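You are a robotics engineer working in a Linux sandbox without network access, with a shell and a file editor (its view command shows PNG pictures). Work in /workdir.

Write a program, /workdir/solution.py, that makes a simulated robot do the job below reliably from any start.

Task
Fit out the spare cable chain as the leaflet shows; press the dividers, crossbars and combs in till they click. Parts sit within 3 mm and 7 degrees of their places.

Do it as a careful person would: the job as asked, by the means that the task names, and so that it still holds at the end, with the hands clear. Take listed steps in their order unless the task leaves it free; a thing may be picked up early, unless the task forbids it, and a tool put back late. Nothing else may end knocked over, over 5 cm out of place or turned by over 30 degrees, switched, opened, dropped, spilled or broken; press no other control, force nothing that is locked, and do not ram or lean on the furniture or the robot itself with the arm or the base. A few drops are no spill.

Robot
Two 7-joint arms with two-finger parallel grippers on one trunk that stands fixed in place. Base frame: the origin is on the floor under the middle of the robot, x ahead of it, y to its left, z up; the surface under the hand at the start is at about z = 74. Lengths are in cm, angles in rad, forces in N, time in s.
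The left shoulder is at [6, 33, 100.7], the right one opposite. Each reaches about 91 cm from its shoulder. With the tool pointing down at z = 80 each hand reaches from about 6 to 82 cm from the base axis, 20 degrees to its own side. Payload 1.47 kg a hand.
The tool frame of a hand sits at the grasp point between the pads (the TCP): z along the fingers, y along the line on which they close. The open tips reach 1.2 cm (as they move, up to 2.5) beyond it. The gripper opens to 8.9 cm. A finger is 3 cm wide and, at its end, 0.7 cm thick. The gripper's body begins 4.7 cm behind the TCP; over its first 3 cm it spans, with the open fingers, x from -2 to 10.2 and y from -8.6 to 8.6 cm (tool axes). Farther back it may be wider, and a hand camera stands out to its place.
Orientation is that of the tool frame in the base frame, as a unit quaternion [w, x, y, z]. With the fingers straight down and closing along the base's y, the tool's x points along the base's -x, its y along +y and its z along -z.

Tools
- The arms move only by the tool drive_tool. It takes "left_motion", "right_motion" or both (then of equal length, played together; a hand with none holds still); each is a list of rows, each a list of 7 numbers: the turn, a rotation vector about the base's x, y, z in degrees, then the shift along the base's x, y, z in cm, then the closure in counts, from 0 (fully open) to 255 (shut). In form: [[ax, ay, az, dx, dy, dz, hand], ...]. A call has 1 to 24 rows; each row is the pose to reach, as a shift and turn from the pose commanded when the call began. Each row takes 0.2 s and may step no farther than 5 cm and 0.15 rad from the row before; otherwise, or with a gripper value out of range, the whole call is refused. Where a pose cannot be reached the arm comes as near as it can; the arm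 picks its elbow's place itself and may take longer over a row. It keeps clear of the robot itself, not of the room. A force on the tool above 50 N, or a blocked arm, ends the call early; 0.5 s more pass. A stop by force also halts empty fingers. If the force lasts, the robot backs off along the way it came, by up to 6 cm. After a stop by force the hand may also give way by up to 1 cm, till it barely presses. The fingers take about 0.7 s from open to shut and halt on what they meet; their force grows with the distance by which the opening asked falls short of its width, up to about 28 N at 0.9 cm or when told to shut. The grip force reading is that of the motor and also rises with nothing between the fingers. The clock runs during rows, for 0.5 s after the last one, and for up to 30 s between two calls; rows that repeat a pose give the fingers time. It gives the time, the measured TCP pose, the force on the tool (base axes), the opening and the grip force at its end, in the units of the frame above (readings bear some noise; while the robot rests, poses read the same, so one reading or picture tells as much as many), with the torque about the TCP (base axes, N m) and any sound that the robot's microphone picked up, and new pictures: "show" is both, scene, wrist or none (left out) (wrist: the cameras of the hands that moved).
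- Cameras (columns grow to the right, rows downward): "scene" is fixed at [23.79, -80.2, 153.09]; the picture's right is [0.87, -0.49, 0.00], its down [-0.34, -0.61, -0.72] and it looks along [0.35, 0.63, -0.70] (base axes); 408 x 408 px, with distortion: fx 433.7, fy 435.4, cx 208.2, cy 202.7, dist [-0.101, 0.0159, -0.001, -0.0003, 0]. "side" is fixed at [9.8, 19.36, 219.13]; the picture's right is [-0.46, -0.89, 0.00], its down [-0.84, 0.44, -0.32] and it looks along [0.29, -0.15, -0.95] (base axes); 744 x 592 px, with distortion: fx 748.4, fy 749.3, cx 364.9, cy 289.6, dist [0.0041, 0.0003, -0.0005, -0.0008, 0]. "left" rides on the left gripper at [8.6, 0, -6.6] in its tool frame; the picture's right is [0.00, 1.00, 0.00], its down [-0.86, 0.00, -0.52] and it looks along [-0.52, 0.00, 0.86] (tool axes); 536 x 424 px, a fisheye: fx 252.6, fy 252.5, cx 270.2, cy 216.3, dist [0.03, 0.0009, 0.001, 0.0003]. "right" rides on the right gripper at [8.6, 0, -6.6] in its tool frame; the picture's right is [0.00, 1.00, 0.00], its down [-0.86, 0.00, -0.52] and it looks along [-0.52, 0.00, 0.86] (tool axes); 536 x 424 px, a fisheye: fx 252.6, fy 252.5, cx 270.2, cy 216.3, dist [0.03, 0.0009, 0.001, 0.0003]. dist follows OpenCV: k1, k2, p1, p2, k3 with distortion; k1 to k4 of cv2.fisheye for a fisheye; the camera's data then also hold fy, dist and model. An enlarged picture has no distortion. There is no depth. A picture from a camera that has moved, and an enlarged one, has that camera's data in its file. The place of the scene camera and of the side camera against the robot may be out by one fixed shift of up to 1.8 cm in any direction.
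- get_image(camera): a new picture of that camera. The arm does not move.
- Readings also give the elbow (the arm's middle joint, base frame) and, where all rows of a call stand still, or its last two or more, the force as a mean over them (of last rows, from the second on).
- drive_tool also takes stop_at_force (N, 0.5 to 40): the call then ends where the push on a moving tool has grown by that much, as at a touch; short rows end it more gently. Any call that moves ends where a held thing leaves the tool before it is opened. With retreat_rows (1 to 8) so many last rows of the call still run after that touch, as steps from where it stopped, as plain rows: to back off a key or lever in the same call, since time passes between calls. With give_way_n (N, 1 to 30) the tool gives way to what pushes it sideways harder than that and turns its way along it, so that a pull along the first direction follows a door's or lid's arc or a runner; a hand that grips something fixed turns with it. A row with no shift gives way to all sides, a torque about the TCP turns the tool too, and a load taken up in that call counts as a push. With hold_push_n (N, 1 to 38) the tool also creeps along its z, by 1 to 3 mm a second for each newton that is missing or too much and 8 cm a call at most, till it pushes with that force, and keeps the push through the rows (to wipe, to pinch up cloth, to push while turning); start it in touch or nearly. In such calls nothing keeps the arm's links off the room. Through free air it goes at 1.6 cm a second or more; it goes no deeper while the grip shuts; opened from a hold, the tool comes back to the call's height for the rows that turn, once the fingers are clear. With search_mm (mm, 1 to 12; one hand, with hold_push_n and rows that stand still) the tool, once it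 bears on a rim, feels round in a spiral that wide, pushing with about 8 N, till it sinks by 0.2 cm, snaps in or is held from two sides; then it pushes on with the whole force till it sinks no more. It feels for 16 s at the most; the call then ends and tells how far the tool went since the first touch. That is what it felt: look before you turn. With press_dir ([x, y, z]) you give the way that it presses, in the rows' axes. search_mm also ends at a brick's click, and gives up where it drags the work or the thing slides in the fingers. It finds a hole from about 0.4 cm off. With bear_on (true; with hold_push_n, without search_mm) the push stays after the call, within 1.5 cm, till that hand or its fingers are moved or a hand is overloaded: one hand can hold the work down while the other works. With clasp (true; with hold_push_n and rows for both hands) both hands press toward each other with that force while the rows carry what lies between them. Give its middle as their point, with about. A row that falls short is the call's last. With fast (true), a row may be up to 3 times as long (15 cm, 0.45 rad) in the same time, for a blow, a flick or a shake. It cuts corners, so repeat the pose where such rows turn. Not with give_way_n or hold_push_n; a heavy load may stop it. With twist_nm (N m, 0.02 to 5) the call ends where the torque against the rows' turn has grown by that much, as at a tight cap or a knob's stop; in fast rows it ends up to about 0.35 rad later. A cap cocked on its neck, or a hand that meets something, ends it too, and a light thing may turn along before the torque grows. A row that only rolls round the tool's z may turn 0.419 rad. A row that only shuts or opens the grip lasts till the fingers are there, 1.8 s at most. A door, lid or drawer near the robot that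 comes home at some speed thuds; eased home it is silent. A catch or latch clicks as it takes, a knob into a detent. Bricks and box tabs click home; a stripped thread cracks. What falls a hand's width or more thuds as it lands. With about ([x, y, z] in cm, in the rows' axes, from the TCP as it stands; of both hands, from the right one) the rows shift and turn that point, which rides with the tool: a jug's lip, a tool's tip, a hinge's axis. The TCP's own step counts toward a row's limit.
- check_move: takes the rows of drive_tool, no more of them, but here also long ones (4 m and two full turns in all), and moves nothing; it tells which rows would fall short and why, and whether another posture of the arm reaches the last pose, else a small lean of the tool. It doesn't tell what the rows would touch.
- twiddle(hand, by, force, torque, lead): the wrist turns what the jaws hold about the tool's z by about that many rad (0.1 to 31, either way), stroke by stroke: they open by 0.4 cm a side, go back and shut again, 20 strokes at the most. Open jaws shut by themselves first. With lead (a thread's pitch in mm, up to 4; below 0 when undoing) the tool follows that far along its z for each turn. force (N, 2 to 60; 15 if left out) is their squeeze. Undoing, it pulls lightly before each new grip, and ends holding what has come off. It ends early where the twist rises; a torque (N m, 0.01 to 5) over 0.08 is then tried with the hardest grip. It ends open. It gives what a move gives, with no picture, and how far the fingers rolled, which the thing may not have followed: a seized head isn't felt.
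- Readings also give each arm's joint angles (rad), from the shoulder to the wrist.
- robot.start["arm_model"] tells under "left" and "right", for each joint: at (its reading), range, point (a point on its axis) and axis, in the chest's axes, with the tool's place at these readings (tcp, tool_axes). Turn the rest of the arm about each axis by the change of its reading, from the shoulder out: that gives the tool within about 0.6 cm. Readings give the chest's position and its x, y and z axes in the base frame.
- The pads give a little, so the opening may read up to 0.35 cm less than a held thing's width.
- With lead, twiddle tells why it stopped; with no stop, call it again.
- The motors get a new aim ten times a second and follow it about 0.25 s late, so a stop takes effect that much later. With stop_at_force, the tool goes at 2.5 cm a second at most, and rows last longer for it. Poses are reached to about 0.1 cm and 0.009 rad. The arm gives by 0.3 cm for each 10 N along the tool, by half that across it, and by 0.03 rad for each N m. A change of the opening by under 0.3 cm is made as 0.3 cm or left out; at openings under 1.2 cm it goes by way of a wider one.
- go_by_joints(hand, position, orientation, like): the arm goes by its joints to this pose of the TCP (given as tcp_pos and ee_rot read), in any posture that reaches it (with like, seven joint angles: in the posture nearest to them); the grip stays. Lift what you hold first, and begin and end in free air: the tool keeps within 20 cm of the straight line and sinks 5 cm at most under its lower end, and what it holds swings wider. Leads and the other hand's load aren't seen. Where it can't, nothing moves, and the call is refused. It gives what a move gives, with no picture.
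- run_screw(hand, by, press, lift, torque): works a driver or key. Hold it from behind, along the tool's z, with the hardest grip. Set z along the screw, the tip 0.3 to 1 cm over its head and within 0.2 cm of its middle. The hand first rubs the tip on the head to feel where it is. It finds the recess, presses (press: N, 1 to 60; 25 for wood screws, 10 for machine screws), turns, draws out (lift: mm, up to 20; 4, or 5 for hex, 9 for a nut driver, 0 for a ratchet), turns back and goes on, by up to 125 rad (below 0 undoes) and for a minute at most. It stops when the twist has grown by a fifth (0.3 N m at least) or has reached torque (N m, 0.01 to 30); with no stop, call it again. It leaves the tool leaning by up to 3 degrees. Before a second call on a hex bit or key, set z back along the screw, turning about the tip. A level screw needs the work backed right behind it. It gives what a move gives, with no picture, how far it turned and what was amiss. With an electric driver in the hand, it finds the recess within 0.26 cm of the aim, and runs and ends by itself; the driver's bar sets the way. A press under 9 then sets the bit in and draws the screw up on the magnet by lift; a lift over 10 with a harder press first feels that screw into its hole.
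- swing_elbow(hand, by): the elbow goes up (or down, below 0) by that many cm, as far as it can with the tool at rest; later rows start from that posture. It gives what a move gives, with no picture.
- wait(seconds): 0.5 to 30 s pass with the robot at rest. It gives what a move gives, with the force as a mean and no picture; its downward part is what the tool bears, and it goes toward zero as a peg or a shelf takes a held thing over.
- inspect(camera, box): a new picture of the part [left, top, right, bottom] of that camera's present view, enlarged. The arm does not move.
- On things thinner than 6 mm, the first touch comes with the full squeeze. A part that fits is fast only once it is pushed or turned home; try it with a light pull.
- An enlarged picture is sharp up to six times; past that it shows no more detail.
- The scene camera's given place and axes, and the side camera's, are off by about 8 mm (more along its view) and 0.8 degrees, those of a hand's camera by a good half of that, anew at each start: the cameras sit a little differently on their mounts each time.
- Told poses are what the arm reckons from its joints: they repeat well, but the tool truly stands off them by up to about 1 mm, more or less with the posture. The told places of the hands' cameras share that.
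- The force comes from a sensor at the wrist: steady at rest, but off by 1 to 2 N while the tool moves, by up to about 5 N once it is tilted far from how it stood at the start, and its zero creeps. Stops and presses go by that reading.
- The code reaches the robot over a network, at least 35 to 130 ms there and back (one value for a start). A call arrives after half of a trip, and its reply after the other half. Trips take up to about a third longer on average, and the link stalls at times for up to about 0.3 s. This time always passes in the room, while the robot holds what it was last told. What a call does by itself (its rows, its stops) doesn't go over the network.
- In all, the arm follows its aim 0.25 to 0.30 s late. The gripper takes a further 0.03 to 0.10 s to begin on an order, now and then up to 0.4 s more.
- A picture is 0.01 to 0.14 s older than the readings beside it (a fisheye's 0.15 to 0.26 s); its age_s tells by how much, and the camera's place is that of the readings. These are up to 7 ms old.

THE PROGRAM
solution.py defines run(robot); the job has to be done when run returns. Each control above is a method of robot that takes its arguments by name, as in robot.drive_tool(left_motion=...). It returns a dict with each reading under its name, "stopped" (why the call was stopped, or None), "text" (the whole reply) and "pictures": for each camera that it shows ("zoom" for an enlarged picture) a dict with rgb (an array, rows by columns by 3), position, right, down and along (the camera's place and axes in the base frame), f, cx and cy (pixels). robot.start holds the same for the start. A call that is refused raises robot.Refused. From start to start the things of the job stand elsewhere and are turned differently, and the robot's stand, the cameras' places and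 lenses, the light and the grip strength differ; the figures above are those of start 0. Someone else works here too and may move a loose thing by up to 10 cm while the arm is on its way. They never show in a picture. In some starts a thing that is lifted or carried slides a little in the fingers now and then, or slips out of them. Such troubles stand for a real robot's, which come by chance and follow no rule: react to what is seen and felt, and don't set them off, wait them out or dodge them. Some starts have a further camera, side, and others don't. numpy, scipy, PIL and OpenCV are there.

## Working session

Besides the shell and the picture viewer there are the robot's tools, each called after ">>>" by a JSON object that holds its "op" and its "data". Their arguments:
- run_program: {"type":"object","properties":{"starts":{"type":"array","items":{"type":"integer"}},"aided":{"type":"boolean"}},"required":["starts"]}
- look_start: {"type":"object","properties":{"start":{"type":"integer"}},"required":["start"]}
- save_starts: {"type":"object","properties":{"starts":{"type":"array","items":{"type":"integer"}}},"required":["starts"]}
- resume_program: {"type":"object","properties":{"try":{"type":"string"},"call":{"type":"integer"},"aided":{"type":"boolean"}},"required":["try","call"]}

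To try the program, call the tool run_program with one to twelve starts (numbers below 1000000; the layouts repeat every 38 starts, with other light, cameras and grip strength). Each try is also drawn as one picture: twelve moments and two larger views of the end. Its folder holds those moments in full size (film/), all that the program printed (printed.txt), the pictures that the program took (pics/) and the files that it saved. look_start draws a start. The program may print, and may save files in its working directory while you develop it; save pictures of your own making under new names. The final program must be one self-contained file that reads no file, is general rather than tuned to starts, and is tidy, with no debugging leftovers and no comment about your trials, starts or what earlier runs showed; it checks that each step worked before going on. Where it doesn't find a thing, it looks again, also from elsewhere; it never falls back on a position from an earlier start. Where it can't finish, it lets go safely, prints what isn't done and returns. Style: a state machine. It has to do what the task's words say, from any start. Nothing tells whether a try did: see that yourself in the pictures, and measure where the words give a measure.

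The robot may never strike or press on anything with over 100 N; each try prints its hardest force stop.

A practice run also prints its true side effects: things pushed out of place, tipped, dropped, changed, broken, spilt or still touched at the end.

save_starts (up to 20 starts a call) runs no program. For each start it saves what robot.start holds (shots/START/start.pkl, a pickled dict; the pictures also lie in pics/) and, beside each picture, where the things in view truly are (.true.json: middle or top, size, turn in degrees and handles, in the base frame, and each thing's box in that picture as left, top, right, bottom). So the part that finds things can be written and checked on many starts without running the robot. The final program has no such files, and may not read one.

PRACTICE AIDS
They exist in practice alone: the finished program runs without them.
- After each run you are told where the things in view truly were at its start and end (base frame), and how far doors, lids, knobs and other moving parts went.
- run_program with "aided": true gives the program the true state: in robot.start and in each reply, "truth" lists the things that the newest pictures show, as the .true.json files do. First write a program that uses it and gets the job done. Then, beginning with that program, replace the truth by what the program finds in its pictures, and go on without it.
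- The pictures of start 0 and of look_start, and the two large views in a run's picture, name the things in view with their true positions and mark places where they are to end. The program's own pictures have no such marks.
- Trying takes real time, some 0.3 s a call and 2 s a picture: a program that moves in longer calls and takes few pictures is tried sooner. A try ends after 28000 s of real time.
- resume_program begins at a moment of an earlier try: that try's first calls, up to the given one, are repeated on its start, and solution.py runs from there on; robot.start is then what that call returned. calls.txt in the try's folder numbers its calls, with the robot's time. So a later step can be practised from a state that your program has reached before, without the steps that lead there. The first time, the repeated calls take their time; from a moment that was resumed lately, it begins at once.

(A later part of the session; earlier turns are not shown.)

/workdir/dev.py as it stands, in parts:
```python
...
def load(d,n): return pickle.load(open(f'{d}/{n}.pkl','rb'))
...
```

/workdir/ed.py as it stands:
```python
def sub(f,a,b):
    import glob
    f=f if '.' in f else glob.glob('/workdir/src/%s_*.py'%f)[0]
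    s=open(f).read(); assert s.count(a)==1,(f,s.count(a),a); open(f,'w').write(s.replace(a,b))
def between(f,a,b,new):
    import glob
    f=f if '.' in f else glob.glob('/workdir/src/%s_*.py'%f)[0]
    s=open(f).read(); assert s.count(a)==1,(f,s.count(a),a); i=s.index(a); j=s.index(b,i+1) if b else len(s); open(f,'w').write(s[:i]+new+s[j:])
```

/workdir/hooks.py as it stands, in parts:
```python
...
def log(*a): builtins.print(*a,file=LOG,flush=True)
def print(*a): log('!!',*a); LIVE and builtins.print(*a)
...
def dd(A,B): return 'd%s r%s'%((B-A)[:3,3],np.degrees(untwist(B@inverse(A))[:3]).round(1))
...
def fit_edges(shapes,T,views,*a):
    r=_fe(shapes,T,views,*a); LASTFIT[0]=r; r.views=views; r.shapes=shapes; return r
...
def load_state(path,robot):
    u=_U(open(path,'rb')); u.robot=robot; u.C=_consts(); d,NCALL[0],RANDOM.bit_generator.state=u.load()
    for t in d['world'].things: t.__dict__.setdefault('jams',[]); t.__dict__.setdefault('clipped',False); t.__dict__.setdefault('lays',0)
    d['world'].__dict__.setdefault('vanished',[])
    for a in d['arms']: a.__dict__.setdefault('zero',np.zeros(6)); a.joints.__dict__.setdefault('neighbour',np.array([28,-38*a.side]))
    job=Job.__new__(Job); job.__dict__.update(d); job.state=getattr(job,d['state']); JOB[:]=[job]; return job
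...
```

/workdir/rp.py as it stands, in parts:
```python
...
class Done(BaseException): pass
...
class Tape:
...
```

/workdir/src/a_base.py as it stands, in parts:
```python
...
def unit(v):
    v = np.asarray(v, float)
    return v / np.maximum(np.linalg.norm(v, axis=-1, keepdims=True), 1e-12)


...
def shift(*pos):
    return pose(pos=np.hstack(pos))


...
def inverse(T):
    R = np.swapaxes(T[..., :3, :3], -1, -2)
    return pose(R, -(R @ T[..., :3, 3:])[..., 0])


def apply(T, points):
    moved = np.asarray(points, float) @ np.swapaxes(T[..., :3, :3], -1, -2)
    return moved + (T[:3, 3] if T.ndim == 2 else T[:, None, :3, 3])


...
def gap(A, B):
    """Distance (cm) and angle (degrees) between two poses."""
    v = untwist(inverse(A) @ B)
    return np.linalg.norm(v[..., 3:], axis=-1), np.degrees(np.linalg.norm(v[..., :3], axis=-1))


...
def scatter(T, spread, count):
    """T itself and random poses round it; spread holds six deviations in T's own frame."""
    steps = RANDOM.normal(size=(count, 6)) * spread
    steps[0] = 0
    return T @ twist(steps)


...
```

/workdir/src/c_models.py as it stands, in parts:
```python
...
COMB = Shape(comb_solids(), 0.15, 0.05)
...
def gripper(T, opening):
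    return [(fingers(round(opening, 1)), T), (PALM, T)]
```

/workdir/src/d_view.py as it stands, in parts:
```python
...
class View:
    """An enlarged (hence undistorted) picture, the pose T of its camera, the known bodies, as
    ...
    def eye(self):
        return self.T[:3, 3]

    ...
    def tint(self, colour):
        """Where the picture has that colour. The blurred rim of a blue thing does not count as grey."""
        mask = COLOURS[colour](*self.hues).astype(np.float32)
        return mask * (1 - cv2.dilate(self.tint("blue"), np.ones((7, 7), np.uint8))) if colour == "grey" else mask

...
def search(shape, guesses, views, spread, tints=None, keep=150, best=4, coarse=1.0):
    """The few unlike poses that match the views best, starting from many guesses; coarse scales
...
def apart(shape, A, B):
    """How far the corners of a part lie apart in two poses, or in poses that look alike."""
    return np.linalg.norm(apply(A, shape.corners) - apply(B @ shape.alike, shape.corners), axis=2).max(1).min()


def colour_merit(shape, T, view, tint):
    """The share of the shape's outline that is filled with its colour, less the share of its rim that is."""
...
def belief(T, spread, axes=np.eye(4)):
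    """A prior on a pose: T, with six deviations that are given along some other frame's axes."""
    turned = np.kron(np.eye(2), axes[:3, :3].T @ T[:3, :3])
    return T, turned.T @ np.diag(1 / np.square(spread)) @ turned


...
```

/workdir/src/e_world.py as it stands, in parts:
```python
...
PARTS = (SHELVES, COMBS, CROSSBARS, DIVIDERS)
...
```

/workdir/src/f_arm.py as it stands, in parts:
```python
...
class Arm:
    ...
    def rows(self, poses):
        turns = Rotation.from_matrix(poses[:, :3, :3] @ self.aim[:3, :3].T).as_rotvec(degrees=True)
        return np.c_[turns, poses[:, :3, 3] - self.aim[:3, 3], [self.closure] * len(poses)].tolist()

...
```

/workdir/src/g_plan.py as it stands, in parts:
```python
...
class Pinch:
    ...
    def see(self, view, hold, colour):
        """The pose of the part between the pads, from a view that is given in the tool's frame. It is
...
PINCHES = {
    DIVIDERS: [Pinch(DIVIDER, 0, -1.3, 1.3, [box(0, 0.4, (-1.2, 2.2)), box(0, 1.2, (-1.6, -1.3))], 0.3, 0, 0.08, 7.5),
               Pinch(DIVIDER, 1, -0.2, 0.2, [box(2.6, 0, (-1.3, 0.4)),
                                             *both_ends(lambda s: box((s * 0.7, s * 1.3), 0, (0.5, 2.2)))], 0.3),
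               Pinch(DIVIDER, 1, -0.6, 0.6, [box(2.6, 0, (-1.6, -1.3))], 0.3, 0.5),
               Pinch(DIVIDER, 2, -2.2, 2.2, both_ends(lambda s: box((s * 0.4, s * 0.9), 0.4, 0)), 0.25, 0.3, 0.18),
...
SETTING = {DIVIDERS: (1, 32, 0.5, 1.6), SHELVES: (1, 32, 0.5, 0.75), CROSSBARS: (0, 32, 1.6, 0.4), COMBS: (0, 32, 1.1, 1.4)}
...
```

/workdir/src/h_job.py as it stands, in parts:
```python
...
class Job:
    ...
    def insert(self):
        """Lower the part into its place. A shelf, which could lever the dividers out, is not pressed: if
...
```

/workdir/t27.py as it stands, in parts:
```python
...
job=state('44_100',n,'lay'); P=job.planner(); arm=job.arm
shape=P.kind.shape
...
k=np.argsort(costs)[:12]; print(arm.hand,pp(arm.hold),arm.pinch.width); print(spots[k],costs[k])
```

```bash
cd /workdir && cat > t35.py <<'E'
# thorough in-hand search for the weakly scored ones
exec(open('rp.py').read())
def keep(*a): pass
K={k.name:k for k in PARTS}
ALL=pickle.load(open('hs%s.pkl'%sys.argv[1],'rb')); OUT={}
def mk(e):
    run,n,kn,pi,png,f,c,T,white,hold,got,score,count=e; p=PINCHES[K[kn]][pi]
    return p,View(cv2.imdecode(png,1),f,c,T,gripper(np.eye(4),p.width-.1),white),K[kn].colour
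for i,e in enumerate(ALL):
    run,n,kn,pi,png,f,c,T,white,hold,got,score,count=e
    if score>0.84 or pi!=SETTING[K[kn]][0]: continue
    p,v,col=mk(e); fine=v.tint(col)
    free=np.r_[p.axis,1-p.axis]*([0.1]*3+[0.2]*3); play=0.004+0.04*np.r_[0,0,0,p.axis]; fits=[]
    for g in scatter(got,free*[.4,.4,.4,1,1,1],40):
        r=_fe(p.shape,g,[v],np.geomspace(0.2,0.03,7),belief(g,play+free*.6),0.008); r.score=.8*r.score+.2*colour_merit(p.shape,r.T,v,fine); fits.append(r)
    b=max(fits,key=lambda r:r.score); OUT[i]=(b.T,b.score)
    log(sys.argv[1],i,run,n,kn,'n%d'%count,'%.2f -> %.2f gain %.2f'%(score,b.score,b.score-score),dd(got,b.T),'exp',dd(hold,b.T))
pickle.dump(OUT,open('hsr%s.pkl'%sys.argv[1],'wb'))
E
time (timeout 550 python t35.py 0 > o1.txt & timeout 550 python t35.py 1 > o2.txt; wait); wc -l o1.txt o2.txt; for k in comb crossbar shelf divider; do cat o1.txt o2.txt | grep " $k " | sort -k11 -n -r | head -12; done
```

```text
  188 o1.txt
  183 o2.txt
  371 total
0 283 047_start131 931 comb n206 0.70 -> 0.85 gain 0.15 d[-0.14 -0.03  0.2 ] r[ 0.9 -3.   0. ] exp d[-0.14 -0.03  0.21] r[ 0.9 -3.   0.1]
0 37 047_start124 872 comb n207 0.81 -> 0.94 gain 0.13 d[-0.04  0.    0.17] r[ 0.2  0.8 -0.1] exp d[-0.05  0.02  0.18] r[ 0.3  0.9 -0.3]
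0 36 047_start124 867 comb n202 0.82 -> 0.94 gain 0.13 d[-0.07  0.    0.19] r[ 0.4  0.8 -0.1] exp d[-0.08  0.02  0.2 ] r[ 0.4  0.8 -0.3]
0 279 047_start131 887 comb n200 0.75 -> 0.86 gain 0.11 d[-0.07 -0.    0.11] r[-0.1 -1.6  0. ] exp d[-0.07 -0.    0.21] r[-0.5 -1.6  0.1]
0 35 047_start124 850 comb n201 0.82 -> 0.91 gain 0.09 d[0.02 0.01 0.14] r[ 0.2  0.4 -0.1] exp d[ 0.03 -0.02  0.29] r[-0.1  2.2  0.1]
0 281 047_start131 909 comb n205 0.73 -> 0.83 gain 0.09 d[-0.14 -0.03  0.22] r[ 0.8 -2.3  0. ] exp d[-0.15 -0.03  0.22] r[ 0.8 -2.2  0.1]
1 34 046_start112 842 comb n195 0.82 -> 0.89 gain 0.07 d[-0.08 -0.    0.02] r[-0.  -0.9 -0.1] exp d[-0.08  0.    0.02] r[ 0.  -0.9 -0. ]
1 177 046_start115 991 comb n195 0.78 -> 0.84 gain 0.07 d[-0.12 -0.    0.07] r[-0.1 -0.8  0. ] exp d[-0.13  0.    0.08] r[-0.2 -0.8  0. ]
0 282 047_start131 926 comb n205 0.72 -> 0.79 gain 0.07 d[-0.04 -0.03  0.13] r[ 0.6 -2.8  0. ] exp d[-0.04 -0.03  0.14] r[ 0.5 -2.8  0.1]
0 280 047_start131 904 comb n203 0.72 -> 0.79 gain 0.06 d[ 0.01 -0.01  0.11] r[ 0. -2.  0.] exp d[ 0.01 -0.02  0.11] r[ 0.  -2.   0.1]
0 203 047_start129 823 comb n143 0.78 -> 0.83 gain 0.05 d[ 0.01 -0.   -0.04] r[ 0. -0. -0.] exp d[-0.   -0.   -0.05] r[-0.  0.  0.]
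1 280 046_start118 908 comb n206 0.78 -> 0.82 gain 0.04 d[ 0.01 -0.   -0.05] r[ 0. -0.  0.] exp d[-0.01 -0.01 -0.06] r[-0.1 -0.1  0. ]
1 452 046_start123 653 crossbar n153 0.73 -> 0.94 gain 0.21 d[-0.18 -0.01  0.09] r[0.2 0.2 0. ] exp d[-0.17 -0.05  0.11] r[ 0.1  0.2 -0.2]
0 64 047_start125 666 crossbar n150 0.70 -> 0.91 gain 0.21 d[-0.15  0.    0.08] r[ 0.2  0.3 -0.1] exp d[-0.14 -0.01  0.09] r[ 0.2  0.3 -0.3]
1 382 046_start121 798 crossbar n152 0.75 -> 0.93 gain 0.18 d[-0.1  -0.02  0.17] r[ 0.2 -1.1 -0.1] exp d[-0.16 -0.02  0.13] r[ 0.3 -0.7  0. ]
1 277 046_start118 846 crossbar n129 0.73 -> 0.91 gain 0.18 d[-0.04 -0.02  0.1 ] r[-0.6  1.8  0. ] exp d[-0.03  0.    0.1 ] r[-0.6  1.8 -0. ]
0 418 047_start135 620 crossbar n149 0.75 -> 0.93 gain 0.18 d[-0.22 -0.    0.02] r[ 0.  -0.3 -0. ] exp d[-0.21  0.    0.03] r[-0.2 -0.3  0. ]
0 349 047_start133 762 crossbar n161 0.68 -> 0.85 gain 0.17 d[-0.05  0.02  0.09] r[-0.4 -0.6 -0. ] exp d[-0.15 -0.    0.15] r[-0.5 -0.1 -0.2]
1 23 046_start112 580 crossbar n157 0.74 -> 0.91 gain 0.16 d[-0.12  0.03  0.18] r[ 0.  -1.3  0. ] exp d[-0.14 -0.04  0.07] r[ 0.1 -0.7 -0. ]
1 278 046_start118 851 crossbar n128 0.74 -> 0.89 gain 0.15 d[-0.05 -0.    0.1 ] r[-0.3  2.  -0. ] exp d[-0.04  0.01  0.1 ] r[-0.1  2.  -0. ]
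1 341 046_start120 548 crossbar n157 0.71 -> 0.85 gain 0.14 d[-0.21  0.03  0.23] r[-0.  -1.1  0. ] exp d[-0.29 -0.01  0.28] r[0.  0.2 0.2]
1 337 046_start120 466 crossbar n150 0.75 -> 0.89 gain 0.14 d[-0.06 -0.02  0.09] r[-0.2 -1.  -0.1] exp d[-0.05  0.02  0.09] r[ 0.1 -1.  -0.3]
1 241 046_start117 675 crossbar n157 0.77 -> 0.91 gain 0.14 d[-0.08 -0.02  0.14] r[-0.1 -1.  -0.1] exp d[-0.15  0.02  0.11] r[-0.3  0.  -0.1]
1 162 046_start115 683 crossbar n155 0.72 -> 0.86 gain 0.14 d[-0.08  0.02  0.11] r[-0.1 -0.7  0. ] exp d[-0.09  0.05  0.04] r[ 0.2 -1.5  0.1]
1 194 046_start116 943 shelf n166 0.79 -> 0.91 gain 0.12 d[-0.06  0.    0.03] r[0.  1.1 0. ] exp d[-0.05 -0.01  0.05] r[0.  1.9 0. ]
1 161 046_start115 641 shelf n165 0.80 -> 0.90 gain 0.10 d[ 0.31  0.02 -0.27] r[-0.1  1.9  0. ] exp d[ 0.32  0.01 -0.26] r[-0.   1.1  0. ]
1 121 046_start114 528 shelf n165 0.83 -> 0.89 gain 0.06 d[-0.08 -0.01  0.09] r[ 0.  -1.6 -0. ] exp d[-0.06 -0.01  0.1 ] r[ 0. -2. -0.]
0 17 047_start124 412 shelf n166 0.83 -> 0.89 gain 0.06 d[-0.21  0.01  0.2 ] r[-0.  -1.6  0. ] exp d[-0.23  0.03  0.29] r[-0.1 -1.   0.1]
0 377 047_start134 445 shelf n166 0.73 -> 0.78 gain 0.05 d[-0.1  -0.    0.07] r[0.  0.5 0. ] exp d[-0.11 -0.01  0.05] r[ 0.   0.2 -0. ]
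1 268 046_start118 631 shelf n165 0.84 -> 0.87 gain 0.04 d[-0.12 -0.    0.12] r[ 0.  -1.1 -0. ] exp d[-0.11 -0.01  0.14] r[ 0.  -0.6 -0. ]
1 333 046_start120 381 shelf n165 0.83 -> 0.87 gain 0.03 d[-0.07  0.01  0.07] r[ 0.  -0.3 -0. ] exp d[-0.05  0.    0.1 ] r[ 0.   0.6 -0. ]
0 303 047_start132 435 shelf n170 0.82 -> 0.85 gain 0.03 d[-0.15  0.    0.13] r[-0.  -1.2  0. ] exp d[-0.15 -0.    0.12] r[-0.  -1.1  0. ]
1 15 046_start112 382 shelf n170 0.81 -> 0.83 gain 0.02 d[ 0.09 -0.   -0.07] r[-0.1  0.5  0. ] exp d[ 0.09  0.02 -0.08] r[-0.2 -0.3  0.1]
0 341 047_start133 537 shelf n172 0.74 -> 0.76 gain 0.02 d[-0.03 -0.01  0.02] r[ 0.  -0.2 -0. ] exp d[-0.13  0.01  0.05] r[ 0.5  0.5 -0.4]
0 338 047_start133 480 shelf n178 0.81 -> 0.83 gain 0.02 d[ 0.03 -0.   -0.02] r[ 0.1  0.3 -0.1] exp d[ 0.04 -0.   -0.  ] r[ 0.1  0.4 -0.1]
1 18 046_start112 439 shelf n172 0.81 -> 0.82 gain 0.00 d[ 0.06 -0.01 -0.05] r[-0.   0.4  0. ] exp d[ 0.04  0.01 -0.09] r[-0.4  1.2  0. ]
1 150 046_start115 398 divider n85 0.60 -> 0.74 gain 0.14 d[ 0.3   0.   -0.24] r[-0.1  1.6 -0. ] exp d[ 0.29 -0.   -0.24] r[-0.1  1.4  0. ]
1 293 046_start119 278 divider n95 0.73 -> 0.86 gain 0.12 d[0.09 0.01 0.06] r[-0.   2.8 -0. ] exp d[0.08 0.01 0.16] r[-0.1  2.9 -0. ]
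1 143 046_start115 266 divider n80 0.68 -> 0.80 gain 0.12 d[ 0.    0.01 -0.18] r[-0.  -0.8 -0. ] exp d[ 0.01  0.01 -0.28] r[-0.  -0.6 -0. ]
1 146 046_start115 325 divider n84 0.62 -> 0.72 gain 0.11 d[ 0.39  0.   -0.11] r[-0.1 -0.8 -0. ] exp d[ 0.39  0.01 -0.11] r[-0.1 -0.7 -0. ]
0 179 047_start129 315 divider n97 0.73 -> 0.84 gain 0.11 d[ 0.01 -0.   -0.01] r[-0.  -2.5 -0. ] exp d[ 0.01 -0.01 -0.01] r[-0.  -2.6 -0. ]
0 87 047_start126 411 divider n59 0.53 -> 0.62 gain 0.10 d[-0.17 -0.    0.13] r[0.  2.8 0. ] exp d[-0.17 -0.03 -0.03] r[ 0.2 -2.2  0. ]
0 217 047_start130 335 divider n84 0.68 -> 0.77 gain 0.10 d[ 0.01 -0.   -0.08] r[-0.  -3.3 -0. ] exp d[ 0.01 -0.   -0.07] r[-0.  -3.3 -0. ]
0 208 047_start130 118 divider n144 0.68 -> 0.79 gain 0.10 d[0.36 0.01 0.14] r[-0.   1.4 -0. ] exp d[0.35 0.01 0.14] r[0.1 1.4 0. ]
1 433 046_start123 233 divider n75 0.72 -> 0.81 gain 0.09 d[-0.13  0.    0.11] r[-0.  -0.3 -0. ] exp d[-0.13  0.01 -0.09] r[-0.  -0.6  0. ]
1 363 046_start121 336 divider n85 0.68 -> 0.77 gain 0.09 d[-0.04  0.    0.06] r[-0.  -4.3 -0. ] exp d[-0.05  0.    0.06] r[-0.  -4.5 -0. ]
1 257 046_start118 236 divider n72 0.66 -> 0.75 gain 0.09 d[ 0.14 -0.01 -0.11] r[-0.   0.6 -0. ] exp d[ 0.13  0.01 -0.12] r[-0.   0.8 -0. ]
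1 256 046_start118 231 divider n72 0.66 -> 0.75 gain 0.09 d[ 0.08 -0.   -0.08] r[ 0. -3. -0.] exp d[ 0.07  0.   -0.09] r[ 0.  -2.9 -0. ]
real	1m28.829s
user	2m47.922s
sys	0m0.708s
```

```bash
cd /workdir && cat > t36.py <<'E'
# touch heights at insertions
exec(open('rp.py').read())
def log(*a): pass
OUT={}; _mv=Arm.move
def mv(self,goal,step=3.5,**o):
    r=_mv(self,goal,step,**o)
    if o.get('stop_at_force'): raise Done(bool(r))
    return r
Arm.move=mv
for d in glob.glob('runs/04[67]_start*'):
    CUR=os.path.basename(d); T=tape(CUR[:3]+'_'+CUR.split('start')[1]); tape0=tape; tape=lambda r:T
    for f in sorted(glob.glob(d+'/st/*_insert.pkl')):
        n=int(os.path.basename(f)[:4]); job=load_state(f,Tape('',n,n+8))
        try: job.insert()
        except (Done,Setback) as e: OUT[CUR,n]=(job.proud(),e.args[0],job.arm.T,job.world.chain@job.seat,job.arm.hold)
    tape=tape0
pickle.dump(OUT,open('touch.pkl','wb'))
E
python t36.py; cat > t37.py <<'E'
import pickle,numpy as np
np.set_printoptions(precision=2,suppress=True,linewidth=200)
TO=pickle.load(open('touch.pkl','rb')); rows=[]
for h in '01':
    ALL=[e[:4]+e[9:] for e in pickle.load(open('hs%s.pkl'%h,'rb'))]; R=pickle.load(open('hsr%s.pkl'%h,'rb'))
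    for (run,n),(proud,st,tool,seat,hold) in TO.items():
        c=[(i,e) for i,e in enumerate(ALL) if e[0]==run and 0<=n-e[1]<=5]
        if not c: continue
        i,e=max(c,key=lambda c:c[1][1]); b,bs=R.get(i,(e[5],e[6]))
        rows.append((e[2],e[6],bs-e[6],proud,(tool@b-seat)[2,3],(tool@e[4]-seat)[2,3],st,run,n,h,i))
for k in 'divider shelf crossbar comb'.split():
    r=[x for x in rows if x[0]==k]; a=np.array([x[1:6] for x in r])
    print(k,len(r),'good fits proud pct',np.percentile(a[a[:,1]<0.03,2],[5,25,50,75,95]))
    for x in sorted(r,key=lambda x:-x[2])[:22]: print('   %.2f gain %.2f  proud %.2f  alt %.2f  exp %.2f'%x[1:6],*x[6:])
E
python t37.py
```

```text
divider 103 good fits proud pct [0.17 0.2  0.25 0.38 0.71]
   0.60 gain 0.14  proud 0.41  alt 0.64  exp 0.40 True 046_start115 401 1 150
   0.73 gain 0.12  proud 0.58  alt 0.54  exp 0.67 True 046_start119 281 1 293
   0.68 gain 0.10  proud 0.75  alt 0.65  exp 0.74 True 047_start130 121 0 208
   0.64 gain 0.09  proud 0.20  alt 0.27  exp 0.20 True 047_start127 407 0 107
   0.66 gain 0.09  proud 0.19  alt 0.31  exp 0.18 True 046_start118 239 1 257
   0.72 gain 0.09  proud 0.42  alt 0.31  exp 0.23 True 046_start123 236 1 433
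   0.68 gain 0.09  proud 0.79  alt 0.73  exp 0.79 True 046_start121 339 1 363
   0.64 gain 0.08  proud 0.14  alt 0.09  exp 0.13 True 047_start131 261 0 253
   0.65 gain 0.08  proud 0.79  alt 0.71  exp 0.59 True 047_start134 209 0 365
   0.66 gain 0.08  proud 0.24  alt 0.26  exp 0.14 True 046_start113 467 1 52
   0.69 gain 0.08  proud 0.49  alt 0.42  exp 0.49 True 046_start123 300 1 436
   0.70 gain 0.08  proud 0.63  alt 0.67  exp 0.64 True 046_start120 323 1 330
   0.75 gain 0.07  proud 0.42  alt 0.15  exp 0.53 True 046_start113 402 1 49
   0.71 gain 0.07  proud 0.20  alt 0.25  exp 0.21 True 046_start121 167 1 355
   0.64 gain 0.07  proud 0.15  alt 0.13  exp 0.14 True 047_start132 206 0 292
   0.58 gain 0.07  proud 0.84  alt 0.70  exp 0.84 True 047_start126 419 0 88
   0.64 gain 0.07  proud 0.28  alt 0.26  exp 0.18 True 047_start131 121 0 246
   0.80 gain 0.06  proud 0.48  alt 0.46  exp 0.59 True 047_start133 363 0 332
   0.74 gain 0.06  proud 0.26  alt 0.28  exp 0.26 True 046_start112 205 1 6
   0.77 gain 0.06  proud 0.22  alt 0.29  exp 0.43 True 046_start122 118 1 393
   0.72 gain 0.06  proud 0.19  alt 0.35  exp 0.10 True 046_start116 885 1 191
   0.66 gain 0.06  proud 0.96  alt 0.61  exp 0.66 True 047_start126 372 0 86
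shelf 46 good fits proud pct [0.   0.06 0.08 0.1  0.15]
   0.79 gain 0.12  proud 0.12  alt 0.09  exp 0.14 True 046_start116 946 1 194
   0.80 gain 0.10  proud 1.64  alt 1.91  exp 1.64 True 046_start115 644 1 161
   0.83 gain 0.06  proud 0.13  alt -0.06  exp 0.23 True 047_start124 415 0 17
   0.73 gain 0.05  proud 0.11  alt 0.04  exp 0.09 False 047_start134 448 0 377
   0.84 gain 0.04  proud 0.10  alt -0.03  exp 0.11 False 046_start118 635 1 268
   0.83 gain 0.03  proud 0.08  alt 0.01  exp 0.11 False 046_start120 384 1 333
   0.81 gain 0.02  proud -0.02  alt 0.06  exp -0.02 True 046_start112 385 1 15
   0.74 gain 0.02  proud 0.08  alt 0.05  exp 0.10 False 047_start133 540 0 341
   0.81 gain 0.02  proud 0.09  alt 0.10  exp 0.10 True 047_start133 483 0 338
   0.81 gain 0.00  proud -0.02  alt 0.03  exp -0.06 False 046_start112 442 1 18
   0.86 gain 0.00  proud 0.08  alt 0.08  exp 0.08 False 047_start132 388 0 301
   0.85 gain 0.00  proud 0.09  alt 0.09  exp 0.09 False 047_start132 443 0 304
   0.85 gain 0.00  proud 0.15  alt 0.15  exp 0.45 True 047_start125 383 0 52
   0.85 gain 0.00  proud 0.01  alt 0.01  exp 0.00 False 047_start125 437 0 55
   0.92 gain 0.00  proud 0.06  alt 0.06  exp 0.05 False 047_start129 386 0 183
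   0.92 gain 0.00  proud 0.06  alt 0.06  exp 0.05 False 047_start129 441 0 186
   0.91 gain 0.00  proud 0.03  alt 0.03  exp 0.02 True 047_start127 467 0 110
   0.89 gain 0.00  proud 0.09  alt 0.09  exp 0.31 True 047_start127 521 0 113
   0.87 gain 0.00  proud 0.07  alt 0.07  exp 0.09 True 047_start134 392 0 374
   0.93 gain 0.00  proud 0.08  alt 0.08  exp 0.29 False 047_start124 361 0 14
   0.94 gain 0.00  proud 0.08  alt 0.08  exp 0.17 True 047_start131 423 0 259
   0.91 gain 0.00  proud 0.09  alt 0.09  exp 0.10 True 047_start131 478 0 262
crossbar 116 good fits proud pct [0.05 0.08 0.16 0.46 0.62]
   0.74 gain 0.15  proud 0.49  alt 0.38  exp 0.49 True 046_start118 854 1 278
   0.80 gain 0.13  proud 0.12  alt 0.03  exp 0.13 True 047_start131 658 0 270
   0.75 gain 0.10  proud 0.25  alt 0.02  exp 0.63 True 046_start114 809 1 129
   0.73 gain 0.10  proud 0.14  alt 0.13  exp 0.16 True 047_start125 674 0 65
   0.76 gain 0.09  proud 0.12  alt 0.12  exp 0.13 False 046_start113 739 1 66
   0.68 gain 0.08  proud 0.49  alt 0.47  exp 0.49 True 046_start118 794 1 276
   0.78 gain 0.07  proud 0.04  alt 0.06  exp 0.05 False 047_start135 712 0 423
   0.79 gain 0.07  proud 0.09  alt 0.20  exp 0.09 True 046_start113 700 1 64
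   0.77 gain 0.06  proud 0.13  alt -0.09  exp 0.12 True 046_start117 683 1 242
   0.78 gain 0.06  proud 0.38  alt 0.42  exp 0.27 True 047_start130 725 0 237
   0.70 gain 0.06  proud 0.19  alt 0.14  exp 0.09 True 047_start132 608 0 312
   0.83 gain 0.06  proud 0.17  alt 0.11  exp 0.16 True 046_start116 1120 1 203
   0.79 gain 0.06  proud 0.12  alt -0.02  exp 0.07 True 046_start120 597 1 344
   0.73 gain 0.06  proud 0.06  alt -0.02  exp 0.06 False 047_start132 648 0 314
   0.72 gain 0.06  proud 0.10  alt 0.08  exp 0.09 True 047_start133 729 0 348
   0.78 gain 0.05  proud 0.27  alt 0.30  exp 0.27 True 046_start120 515 1 340
   0.74 gain 0.05  proud 0.14  alt 0.12  exp 0.13 True 046_start112 588 1 24
   0.78 gain 0.05  proud -0.06  alt -0.01  exp -0.06 True 046_start114 850 1 131
   0.74 gain 0.05  proud 0.16  alt 0.03  exp 0.28 True 047_start133 576 0 343
   0.80 gain 0.05  proud 0.14  alt 0.04  exp 0.12 True 047_start125 474 0 57
   0.79 gain 0.05  proud 0.06  alt -0.21  exp 0.06 False 046_start115 730 1 165
   0.71 gain 0.05  proud 0.17  alt 0.12  exp 0.20 True 047_start133 770 0 350
comb 50 good fits proud pct [0.15 0.17 0.2  0.47 0.6 ]
   0.70 gain 0.15  proud 0.81  alt 0.61  exp 0.82 True 047_start131 935 0 283
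   0.81 gain 0.13  proud 0.39  alt 0.22  exp 0.40 True 047_start124 875 0 37
   0.75 gain 0.11  proud 0.81  alt 0.70  exp 0.91 True 047_start131 890 0 279
   0.82 gain 0.09  proud 0.41  alt 0.28  exp 0.57 True 047_start124 853 0 35
   0.73 gain 0.09  proud 0.84  alt 0.63  exp 0.84 True 047_start131 912 0 281
   0.78 gain 0.07  proud 0.67  alt 0.55  exp 0.68 True 046_start115 994 1 177
   0.78 gain 0.03  proud 0.51  alt 0.47  exp 0.51 True 046_start123 868 1 461
   0.92 gain 0.00  proud 0.17  alt 0.17  exp 0.16 True 047_start132 703 0 317
   0.89 gain 0.00  proud 0.51  alt 0.51  exp 0.50 True 047_start132 762 0 320
   0.92 gain 0.00  proud 0.20  alt 0.20  exp 0.11 True 047_start125 732 0 68
   0.91 gain 0.00  proud 0.19  alt 0.19  exp 0.21 True 047_start125 820 0 72
   0.90 gain 0.00  proud 0.26  alt 0.26  exp 0.17 True 047_start129 770 0 201
   0.93 gain 0.00  proud 0.16  alt 0.16  exp 0.15 True 047_start127 936 0 128
   0.90 gain 0.00  proud 0.16  alt 0.16  exp 0.12 True 047_start127 994 0 131
   0.86 gain 0.00  proud 0.47  alt 0.47  exp 0.48 True 047_start134 725 0 390
   0.86 gain 0.00  proud 0.34  alt 0.34  exp 0.15 True 047_start134 786 0 393
   0.92 gain 0.00  proud 0.17  alt 0.17  exp 0.18 True 047_start124 752 0 32
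   0.91 gain 0.00  proud 0.20  alt 0.20  exp 0.20 True 047_start133 868 0 355
   0.92 gain 0.00  proud 0.15  alt 0.15  exp 0.13 True 047_start133 926 0 358
   0.87 gain 0.00  proud 0.16  alt 0.16  exp 0.06 True 047_start131 766 0 275
   0.90 gain 0.00  proud 0.23  alt 0.23  exp 0.25 True 047_start131 980 0 285
   0.92 gain 0.00  proud 0.69  alt 0.69  exp 0.68 True 047_start135 772 0 426
```

```bash
cd /workdir && python - <<'E'
exec(open('ed.py').read())
between('g','        sight = unit(hold[:3, 3] - view.eye)\n','    @cached_property\n    def grasps','''        sight = unit(hold[:3, 3] - view.eye)

        def refined(guess, freedom):
            fit = fit_edges(self.shape, guess, [view], np.geomspace(0.15, 0.03, 5), belief(guess, play + free * freedom), 0.008)
            fit.score = 0.8 * fit.score + 0.2 * colour_merit(self.shape, fit.T, view, fine)
            return fit

        def likelihood(fit):
            length, degrees = gap(hold, fit.T)
            doubt = 0.16 * length + 0.008 * degrees + 0.35 * abs((fit.T - hold)[:3, 3] @ sight)
            return fit.score - min(doubt, 0.3) * (0.35 if self.shape is COMB else 1)    # its teeth show its distance

        fits = [refined(shift(0, 0, sag) @ hold, 0.12) for sag in np.linspace(-0.4, 0.4, 9)]
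        for spread, enough in ((1.0, 0.8), (4.0, 0.6)):
            if max(fit.score for fit in fits) < enough:
                guesses = search(self.shape, scatter(hold, spread * free, 2500), [small], free + play, [tint], 120, 6, 0.6)
                fits += [refined(guess, 0.4) for guess in guesses]
        for _ in range(2):
            best = max(fits, key=likelihood)
            if best.score < 0.87:
                fits += [refined(guess, 0.6) for guess in scatter(best.T, free * [0.3, 0.3, 0.3, 0.8, 0.8, 0.8], 16)]
        return max(fits, key=likelihood)

''')
E
cat > t38.py <<'E'
exec(open('rp.py').read())
def keep(*a): pass
K={k.name:k for k in PARTS}; h=sys.argv[1]; TO=pickle.load(open('touch.pkl','rb'))
ALL=pickle.load(open('hs%s.pkl'%h,'rb')); R=pickle.load(open('hsr%s.pkl'%h,'rb')); _log=log
def log(*a): pass
for i,e in enumerate(ALL):
    run,n,kn,pi,png,f,c,T,white,hold,got,score,count=e; p=PINCHES[K[kn]][pi]
    t=[v for (r,m),v in TO.items() if r==run and 0<=m-n<=5]
    if not t: continue
    v=View(cv2.imdecode(png,1),f,c,T,gripper(np.eye(4),p.width-.1),white); t0=time.time()
    r=p.see(v,hold,K[kn].colour); proud,st,tool,seat,_=t[0]
    _log(kn,'%.2f'%apart(p.shape,got,r.T),run,n,'%.2f -> %.2f'%(score,r.score),'proud %.2f -> %.2f'%(proud,(tool@r.T-seat)[2,3]),dd(got,r.T),'%.1fs'%(time.time()-t0))
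E
time (timeout 550 python t38.py 0 > o1.txt & timeout 550 python t38.py 1 > o2.txt; wait); for k in comb crossbar shelf divider; do cat o1.txt o2.txt | grep "^$k " | sort -k2 -n -r | head -12; done
```

```text
comb 0.63 047_start131 931 0.70 -> 0.89 proud 0.81 -> 0.54 d[-0.22 -0.03  0.27] r[ 1.  -3.4 -0. ] 0.2s
comb 0.63 047_start131 909 0.73 -> 0.89 proud 0.84 -> 0.54 d[-0.21 -0.03  0.3 ] r[ 0.9 -3.2 -0. ] 0.2s
comb 0.55 047_start131 887 0.75 -> 0.90 proud 0.81 -> 0.55 d[-0.25  0.    0.25] r[ 0.  -2.6 -0.1] 0.5s
comb 0.30 047_start124 872 0.81 -> 0.90 proud 0.39 -> 0.23 d[-0.06  0.    0.16] r[ 0.2  1.6 -0.1] 0.6s
comb 0.25 047_start124 850 0.82 -> 0.90 proud 0.41 -> 0.24 d[-0.06  0.01  0.17] r[ 0.3  0.8 -0.2] 0.4s
comb 0.22 046_start115 991 0.78 -> 0.86 proud 0.67 -> 0.50 d[-0.15 -0.    0.11] r[-0.3 -0.4 -0. ] 0.9s
comb 0.13 047_start134 783 0.86 -> 0.83 proud 0.34 -> 0.31 d[-0.06  0.01  0.03] r[-0.1 -0.9 -0.1] 0.6s
comb 0.13 047_start129 837 0.81 -> 0.86 proud 0.23 -> 0.17 d[-0.05  0.01  0.1 ] r[-0.1 -0.2  0. ] 0.4s
comb 0.11 046_start123 865 0.78 -> 0.84 proud 0.51 -> 0.45 d[-0.04  0.    0.04] r[-0.   0.7 -0. ] 0.6s
comb 0.09 047_start125 817 0.91 -> 0.93 proud 0.19 -> 0.13 d[-0.05  0.    0.06] r[-0.1 -0.1 -0. ] 0.1s
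comb 0.09 046_start114 946 0.88 -> 0.91 proud 0.63 -> 0.70 d[ 0.04 -0.   -0.07] r[-0.1  0.1 -0. ] 0.1s
comb 0.08 046_start112 847 0.88 -> 0.90 proud 0.18 -> 0.25 d[ 0.04  0.   -0.07] r[ 0.  0. -0.] 0.1s
crossbar 0.36 047_start134 621 0.77 -> 0.81 proud 0.28 -> 0.09 d[-0.13 -0.    0.2 ] r[ 0.2 -1.3 -0.1] 0.6s
crossbar 0.34 047_start124 447 0.78 -> 0.81 proud 0.44 -> 0.36 d[-0.32 -0.    0.1 ] r[0.3 0.2 0. ] 0.6s
crossbar 0.28 046_start114 806 0.75 -> 0.85 proud 0.25 -> 0.10 d[-0.07 -0.    0.15] r[-0.1 -1.2 -0. ] 0.5s
crossbar 0.26 047_start131 655 0.80 -> 0.94 proud 0.12 -> 0.05 d[-0.26 -0.    0.  ] r[0.2 0.1 0. ] 0.4s
crossbar 0.26 047_start125 471 0.80 -> 0.84 proud 0.14 -> 0.00 d[-0.1   0.01  0.14] r[-0.5 -0.9 -0. ] 0.9s
crossbar 0.25 047_start127 743 0.66 -> 0.70 proud 0.56 -> 0.67 d[-0.13 -0.01 -0.11] r[-0.9  0.8 -0.1] 0.5s
crossbar 0.24 047_start135 625 0.78 -> 0.88 proud 0.18 -> 0.05 d[-0.09  0.01  0.13] r[-0.3 -0.9 -0. ] 0.4s
crossbar 0.23 047_start132 560 0.73 -> 0.75 proud 0.74 -> 0.71 d[-0.19  0.01  0.04] r[-0.6  0.7 -0.1] 0.4s
crossbar 0.22 047_start133 573 0.74 -> 0.84 proud 0.16 -> 0.04 d[-0.06 -0.    0.12] r[-0.4 -0.8 -0. ] 0.5s
crossbar 0.22 047_start131 574 0.80 -> 0.85 proud 0.02 -> 0.10 d[-0.08  0.   -0.08] r[-0.2  1.1 -0. ] 0.9s
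crossbar 0.22 047_start127 661 0.86 -> 0.87 proud 0.20 -> 0.19 d[-0.18  0.    0.02] r[-0.2  0.8 -0.1] 0.5s
crossbar 0.21 047_start133 767 0.71 -> 0.79 proud 0.17 -> 0.06 d[-0.08  0.01  0.11] r[-0.3 -0.7  0. ] 0.5s
shelf 0.11 047_start125 380 0.85 -> 0.84 proud 0.15 -> 0.22 d[ 0.07  0.01 -0.07] r[-0.   0.6  0. ] 0.4s
shelf 0.11 046_start115 641 0.80 -> 0.85 proud 1.64 -> 1.70 d[ 0.08 -0.01 -0.07] r[-0.1  0.4  0. ] 0.5s
shelf 0.06 046_start112 439 0.81 -> 0.80 proud -0.02 -> -0.05 d[-0.04  0.01  0.03] r[-0.  -0.3  0. ] 0.5s
shelf 0.04 047_start134 445 0.73 -> 0.75 proud 0.11 -> 0.12 d[-0.01 -0.   -0.01] r[ 0.   1.1 -0. ] 0.6s
shelf 0.04 046_start116 943 0.79 -> 0.90 proud 0.12 -> 0.13 d[-0.02 -0.   -0.01] r[0.  1.4 0. ] 0.3s
shelf 0.03 047_start133 537 0.74 -> 0.76 proud 0.08 -> 0.06 d[-0.02 -0.01  0.02] r[-0.  -0.2 -0. ] 0.4s
shelf 0.03 047_start132 385 0.86 -> 0.88 proud 0.08 -> 0.10 d[ 0.02 -0.   -0.02] r[-0.   0.2  0. ] 0.4s
shelf 0.02 047_start134 389 0.87 -> 0.89 proud 0.07 -> 0.08 d[ 0.01  0.   -0.01] r[-0.   0.1  0. ] 0.6s
shelf 0.02 047_start125 434 0.85 -> 0.88 proud 0.01 -> 0.00 d[-0.01 -0.    0.01] r[-0.  -0.2  0. ] 0.4s
shelf 0.02 046_start123 443 0.86 -> 0.87 proud 0.07 -> 0.08 d[ 0.02  0.   -0.01] r[-0. -0. -0.] 0.3s
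shelf 0.02 046_start113 578 0.84 -> 0.87 proud 0.06 -> 0.04 d[-0.01 -0.01  0.02] r[0.  0.1 0. ] 0.2s
shelf 0.02 046_start112 382 0.81 -> 0.82 proud -0.02 -> -0.03 d[-0.01 -0.    0.01] r[-0.1 -0.2  0. ] 0.4s
divider 0.39 046_start115 463 0.73 -> 0.72 proud 0.37 -> 0.49 d[-0.1   0.   -0.14] r[ 0.2  5.  -0. ] 0.4s
divider 0.34 047_start130 118 0.68 -> 0.83 proud 0.75 -> 0.56 d[0.24 0.01 0.22] r[-0.1  0.2 -0. ] 0.4s
divider 0.34 047_start125 255 0.76 -> 0.77 proud 0.30 -> 0.13 d[-0.17  0.01  0.16] r[0.1 2.4 0. ] 0.5s
divider 0.32 046_start115 398 0.60 -> 0.72 proud 0.41 -> 0.27 d[ 0.14 -0.    0.14] r[-0.  -2.8  0. ] 0.4s
divider 0.26 046_start117 144 0.67 -> 0.73 proud 0.22 -> 0.07 d[-0.03 -0.    0.14] r[-0.  -3.5  0. ] 0.4s
divider 0.24 046_start119 278 0.73 -> 0.85 proud 0.58 -> 0.61 d[0.13 0.01 0.  ] r[-0.1  2.6 -0.1] 0.6s
divider 0.22 046_start118 236 0.66 -> 0.75 proud 0.19 -> 0.18 d[ 0.01 -0.01  0.01] r[-0.   4.9 -0. ] 0.4s
divider 0.22 046_start115 272 0.77 -> 0.72 proud 0.21 -> 0.04 d[-0.13  0.01  0.17] r[-0.   0.1 -0. ] 0.4s
divider 0.21 046_start118 496 0.71 -> 0.77 proud 0.50 -> 0.53 d[-0.08  0.   -0.04] r[-0.   2.9 -0. ] 0.4s
divider 0.20 046_start122 115 0.77 -> 0.79 proud 0.22 -> 0.36 d[ 0.14  0.   -0.14] r[-0.1 -0.2 -0. ] 0.5s
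divider 0.18 047_start126 369 0.66 -> 0.72 proud 0.96 -> 0.83 d[-0.06 -0.01  0.13] r[ 0.  -1.1 -0. ] 0.4s
divider 0.16 047_start124 116 0.79 -> 0.82 proud 0.35 -> 0.22 d[-0.09  0.01  0.11] r[0.1 0.4 0. ] 0.6s
real	0m57.806s
user	1m43.453s
sys	0m1.392s
```

```bash
cd /workdir && cat > t39.py <<'E'
exec(open('rp.py').read())
def keep(*a): pass
K={k.name:k for k in PARTS}; h=sys.argv[1]; TO=pickle.load(open('touch.pkl','rb'))
ALL=pickle.load(open('hs%s.pkl'%h,'rb')); _log=log; OUT=[]
def log(*a): pass
for i,e in enumerate(ALL):
    run,n,kn,pi,png,f,c,T,white,hold,got,score,count=e; p=PINCHES[K[kn]][pi]
    t=[(m,v) for (r,m),v in TO.items() if r==run and 0<=m-n<=5]
    lg=[g for g in sorted(glob.glob('runs/%s/st/*_let_go.pkl'%run)) if t and 0<int(os.path.basename(g)[:4])-t[0][0]<16]
    if not lg or kn=='shelf': continue
    job=load_state(lg[0],None); true=inverse(job.arm.T)@job.world.chain@job.seat
    v=View(cv2.imdecode(png,1),f,c,T,gripper(np.eye(4),p.width-.1),white)
    r=p.see(v,hold,K[kn].colour); tip=np.array([0,0,p.shape.corners[:,2].min()])
    OUT.append((kn,run,n,score,r.score,apply(got,tip)-apply(true,tip),apply(r.T,tip)-apply(true,tip),t[0][1][0]))
pickle.dump(OUT,open('hc%s.pkl'%h,'wb'))
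E
(timeout 550 python t39.py 0 & timeout 550 python t39.py 1; wait); cat > t40.py <<'E'
import pickle,numpy as np
np.set_printoptions(precision=2,suppress=True,linewidth=200)
O=pickle.load(open('hc0.pkl','rb'))+pickle.load(open('hc1.pkl','rb'))
for k in 'divider crossbar comb'.split():
    r=[o for o in O if o[0]==k]; a=np.array([o[5] for o in r]); b=np.array([o[6] for o in r])
    print(k,len(r),'old mean',a.mean(0),'sd',a.std(0),'new mean',b.mean(0),'sd',b.std(0))
    for o in sorted(r,key=lambda o:-abs(o[5][0]-o[6][0]))[:12]: print('  ',o[1],o[2],'%.2f %.2f'%o[3:5],o[5],o[6],'proud %.2f'%o[7])
E
python t40.py
```

```text
divider 92 old mean [-0.    0.   -0.09] sd [0.09 0.03 0.08] new mean [-0.    0.   -0.08] sd [0.08 0.03 0.08]
   046_start119 278 0.73 0.86 [-0.24 -0.02 -0.09] [-0.04 -0.01 -0.02] proud 0.58
   046_start115 463 0.73 0.77 [-0.42  0.04 -0.  ] [-0.21  0.03 -0.2 ] proud 0.37
   046_start122 115 0.77 0.84 [-0.1   0.03 -0.07] [ 0.1   0.03 -0.15] proud 0.22
   047_start134 206 0.65 0.73 [ 0.12  0.02 -0.19] [-0.03  0.02 -0.1 ] proud 0.79
   047_start131 257 0.64 0.73 [-0.04 -0.05 -0.02] [-0.18 -0.04  0.05] proud 0.14
   047_start129 321 0.78 0.79 [ 0.05  0.01 -0.15] [ 0.19  0.   -0.14] proud 0.29
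   046_start113 464 0.66 0.71 [ 0.1  -0.01 -0.13] [-0.03 -0.01 -0.09] proud 0.24
   047_start125 319 0.77 0.79 [ 0.   -0.04 -0.11] [ 0.13 -0.05 -0.12] proud 0.26
   046_start123 233 0.72 0.81 [ 0.17 -0.05 -0.25] [ 0.06 -0.04 -0.18] proud 0.42
   047_start124 116 0.79 0.82 [ 0.11  0.   -0.2 ] [ 0.    0.01 -0.13] proud 0.35
   046_start118 236 0.66 0.73 [ 0.   -0.   -0.04] [ 0.11 -0.01 -0.05] proud 0.19
   047_start131 198 0.65 0.72 [-0.02 -0.01 -0.09] [-0.13 -0.01  0.  ] proud 0.23
crossbar 115 old mean [-0.02 -0.01  0.02] sd [0.07 0.03 0.06] new mean [-0.04 -0.01  0.03] sd [0.07 0.03 0.05]
   047_start131 655 0.80 0.93 [ 0.11 -0.01  0.05] [-0.16 -0.01  0.08] proud 0.12
   046_start118 791 0.68 0.80 [-0.06 -0.03  0.07] [-0.24 -0.02  0.06] proud 0.49
   047_start127 661 0.86 0.88 [ 0.04  0.   -0.06] [-0.13  0.01 -0.04] proud 0.20
   046_start116 1078 0.84 0.85 [ 0.03 -0.03 -0.07] [-0.13 -0.03 -0.03] proud 0.18
   046_start121 719 0.85 0.93 [-0.31 -0.01  0.02] [-0.15 -0.01  0.01] proud 0.52
   047_start132 645 0.73 0.79 [-0.02  0.02  0.06] [-0.16  0.03  0.  ] proud 0.06
   047_start124 447 0.78 0.88 [ 0.09 -0.01  0.06] [-0.03 -0.06  0.17] proud 0.44
   046_start112 585 0.74 0.85 [ 0.09 -0.   -0.01] [-0.03 -0.01  0.07] proud 0.14
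   046_start115 805 0.83 0.81 [-0.11 -0.02  0.07] [-0.01 -0.02 -0.03] proud 0.52
   047_start135 625 0.78 0.88 [ 0.03 -0.03 -0.07] [-0.06 -0.02  0.07] proud 0.18
   047_start127 554 0.86 0.90 [-0.29 -0.    0.09] [-0.21  0.    0.16] proud 0.74
   047_start132 560 0.73 0.78 [-0.08 -0.07 -0.04] [-0.16 -0.04  0.06] proud 0.74
comb 45 old mean [-0.01 -0.01 -0.08] sd [0.07 0.03 0.05] new mean [-0.01 -0.01 -0.07] sd [0.07 0.04 0.05]
   046_start117 797 0.87 0.89 [-0.08  0.02 -0.09] [-0.    0.01 -0.14] proud 0.58
   047_start125 817 0.91 0.93 [ 0.08 -0.01 -0.1 ] [ 0.03  0.   -0.04] proud 0.19
   047_start134 721 0.86 0.90 [-0.1  0.  -0. ] [-0.04  0.    0.01] proud 0.47
   047_start129 837 0.81 0.86 [-0.02  0.02 -0.12] [-0.07  0.04 -0.01] proud 0.23
   046_start114 946 0.88 0.91 [-0.12  0.02 -0.1 ] [-0.08  0.02 -0.17] proud 0.63
   047_start134 783 0.86 0.87 [ 0.08 -0.01 -0.25] [ 0.04 -0.01 -0.23] proud 0.34
   046_start112 847 0.88 0.90 [ 0.09 -0.02 -0.04] [ 0.13 -0.02 -0.11] proud 0.18
   047_start124 872 0.81 0.94 [ 0.09 -0.08 -0.25] [ 0.07 -0.09 -0.07] proud 0.39
   047_start130 782 0.85 0.89 [ 0.03 -0.03 -0.12] [ 0.04 -0.03 -0.11] proud 0.26
   047_start133 923 0.92 0.93 [ 0.07  0.02 -0.04] [ 0.06  0.02 -0.04] proud 0.15
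   046_start123 865 0.78 0.83 [ 0.02 -0.02 -0.11] [ 0.02 -0.08 -0.02] proud 0.51
   047_start124 748 0.92 0.92 [-0.07  0.02 -0.01] [-0.07  0.02 -0.01] proud 0.17
```

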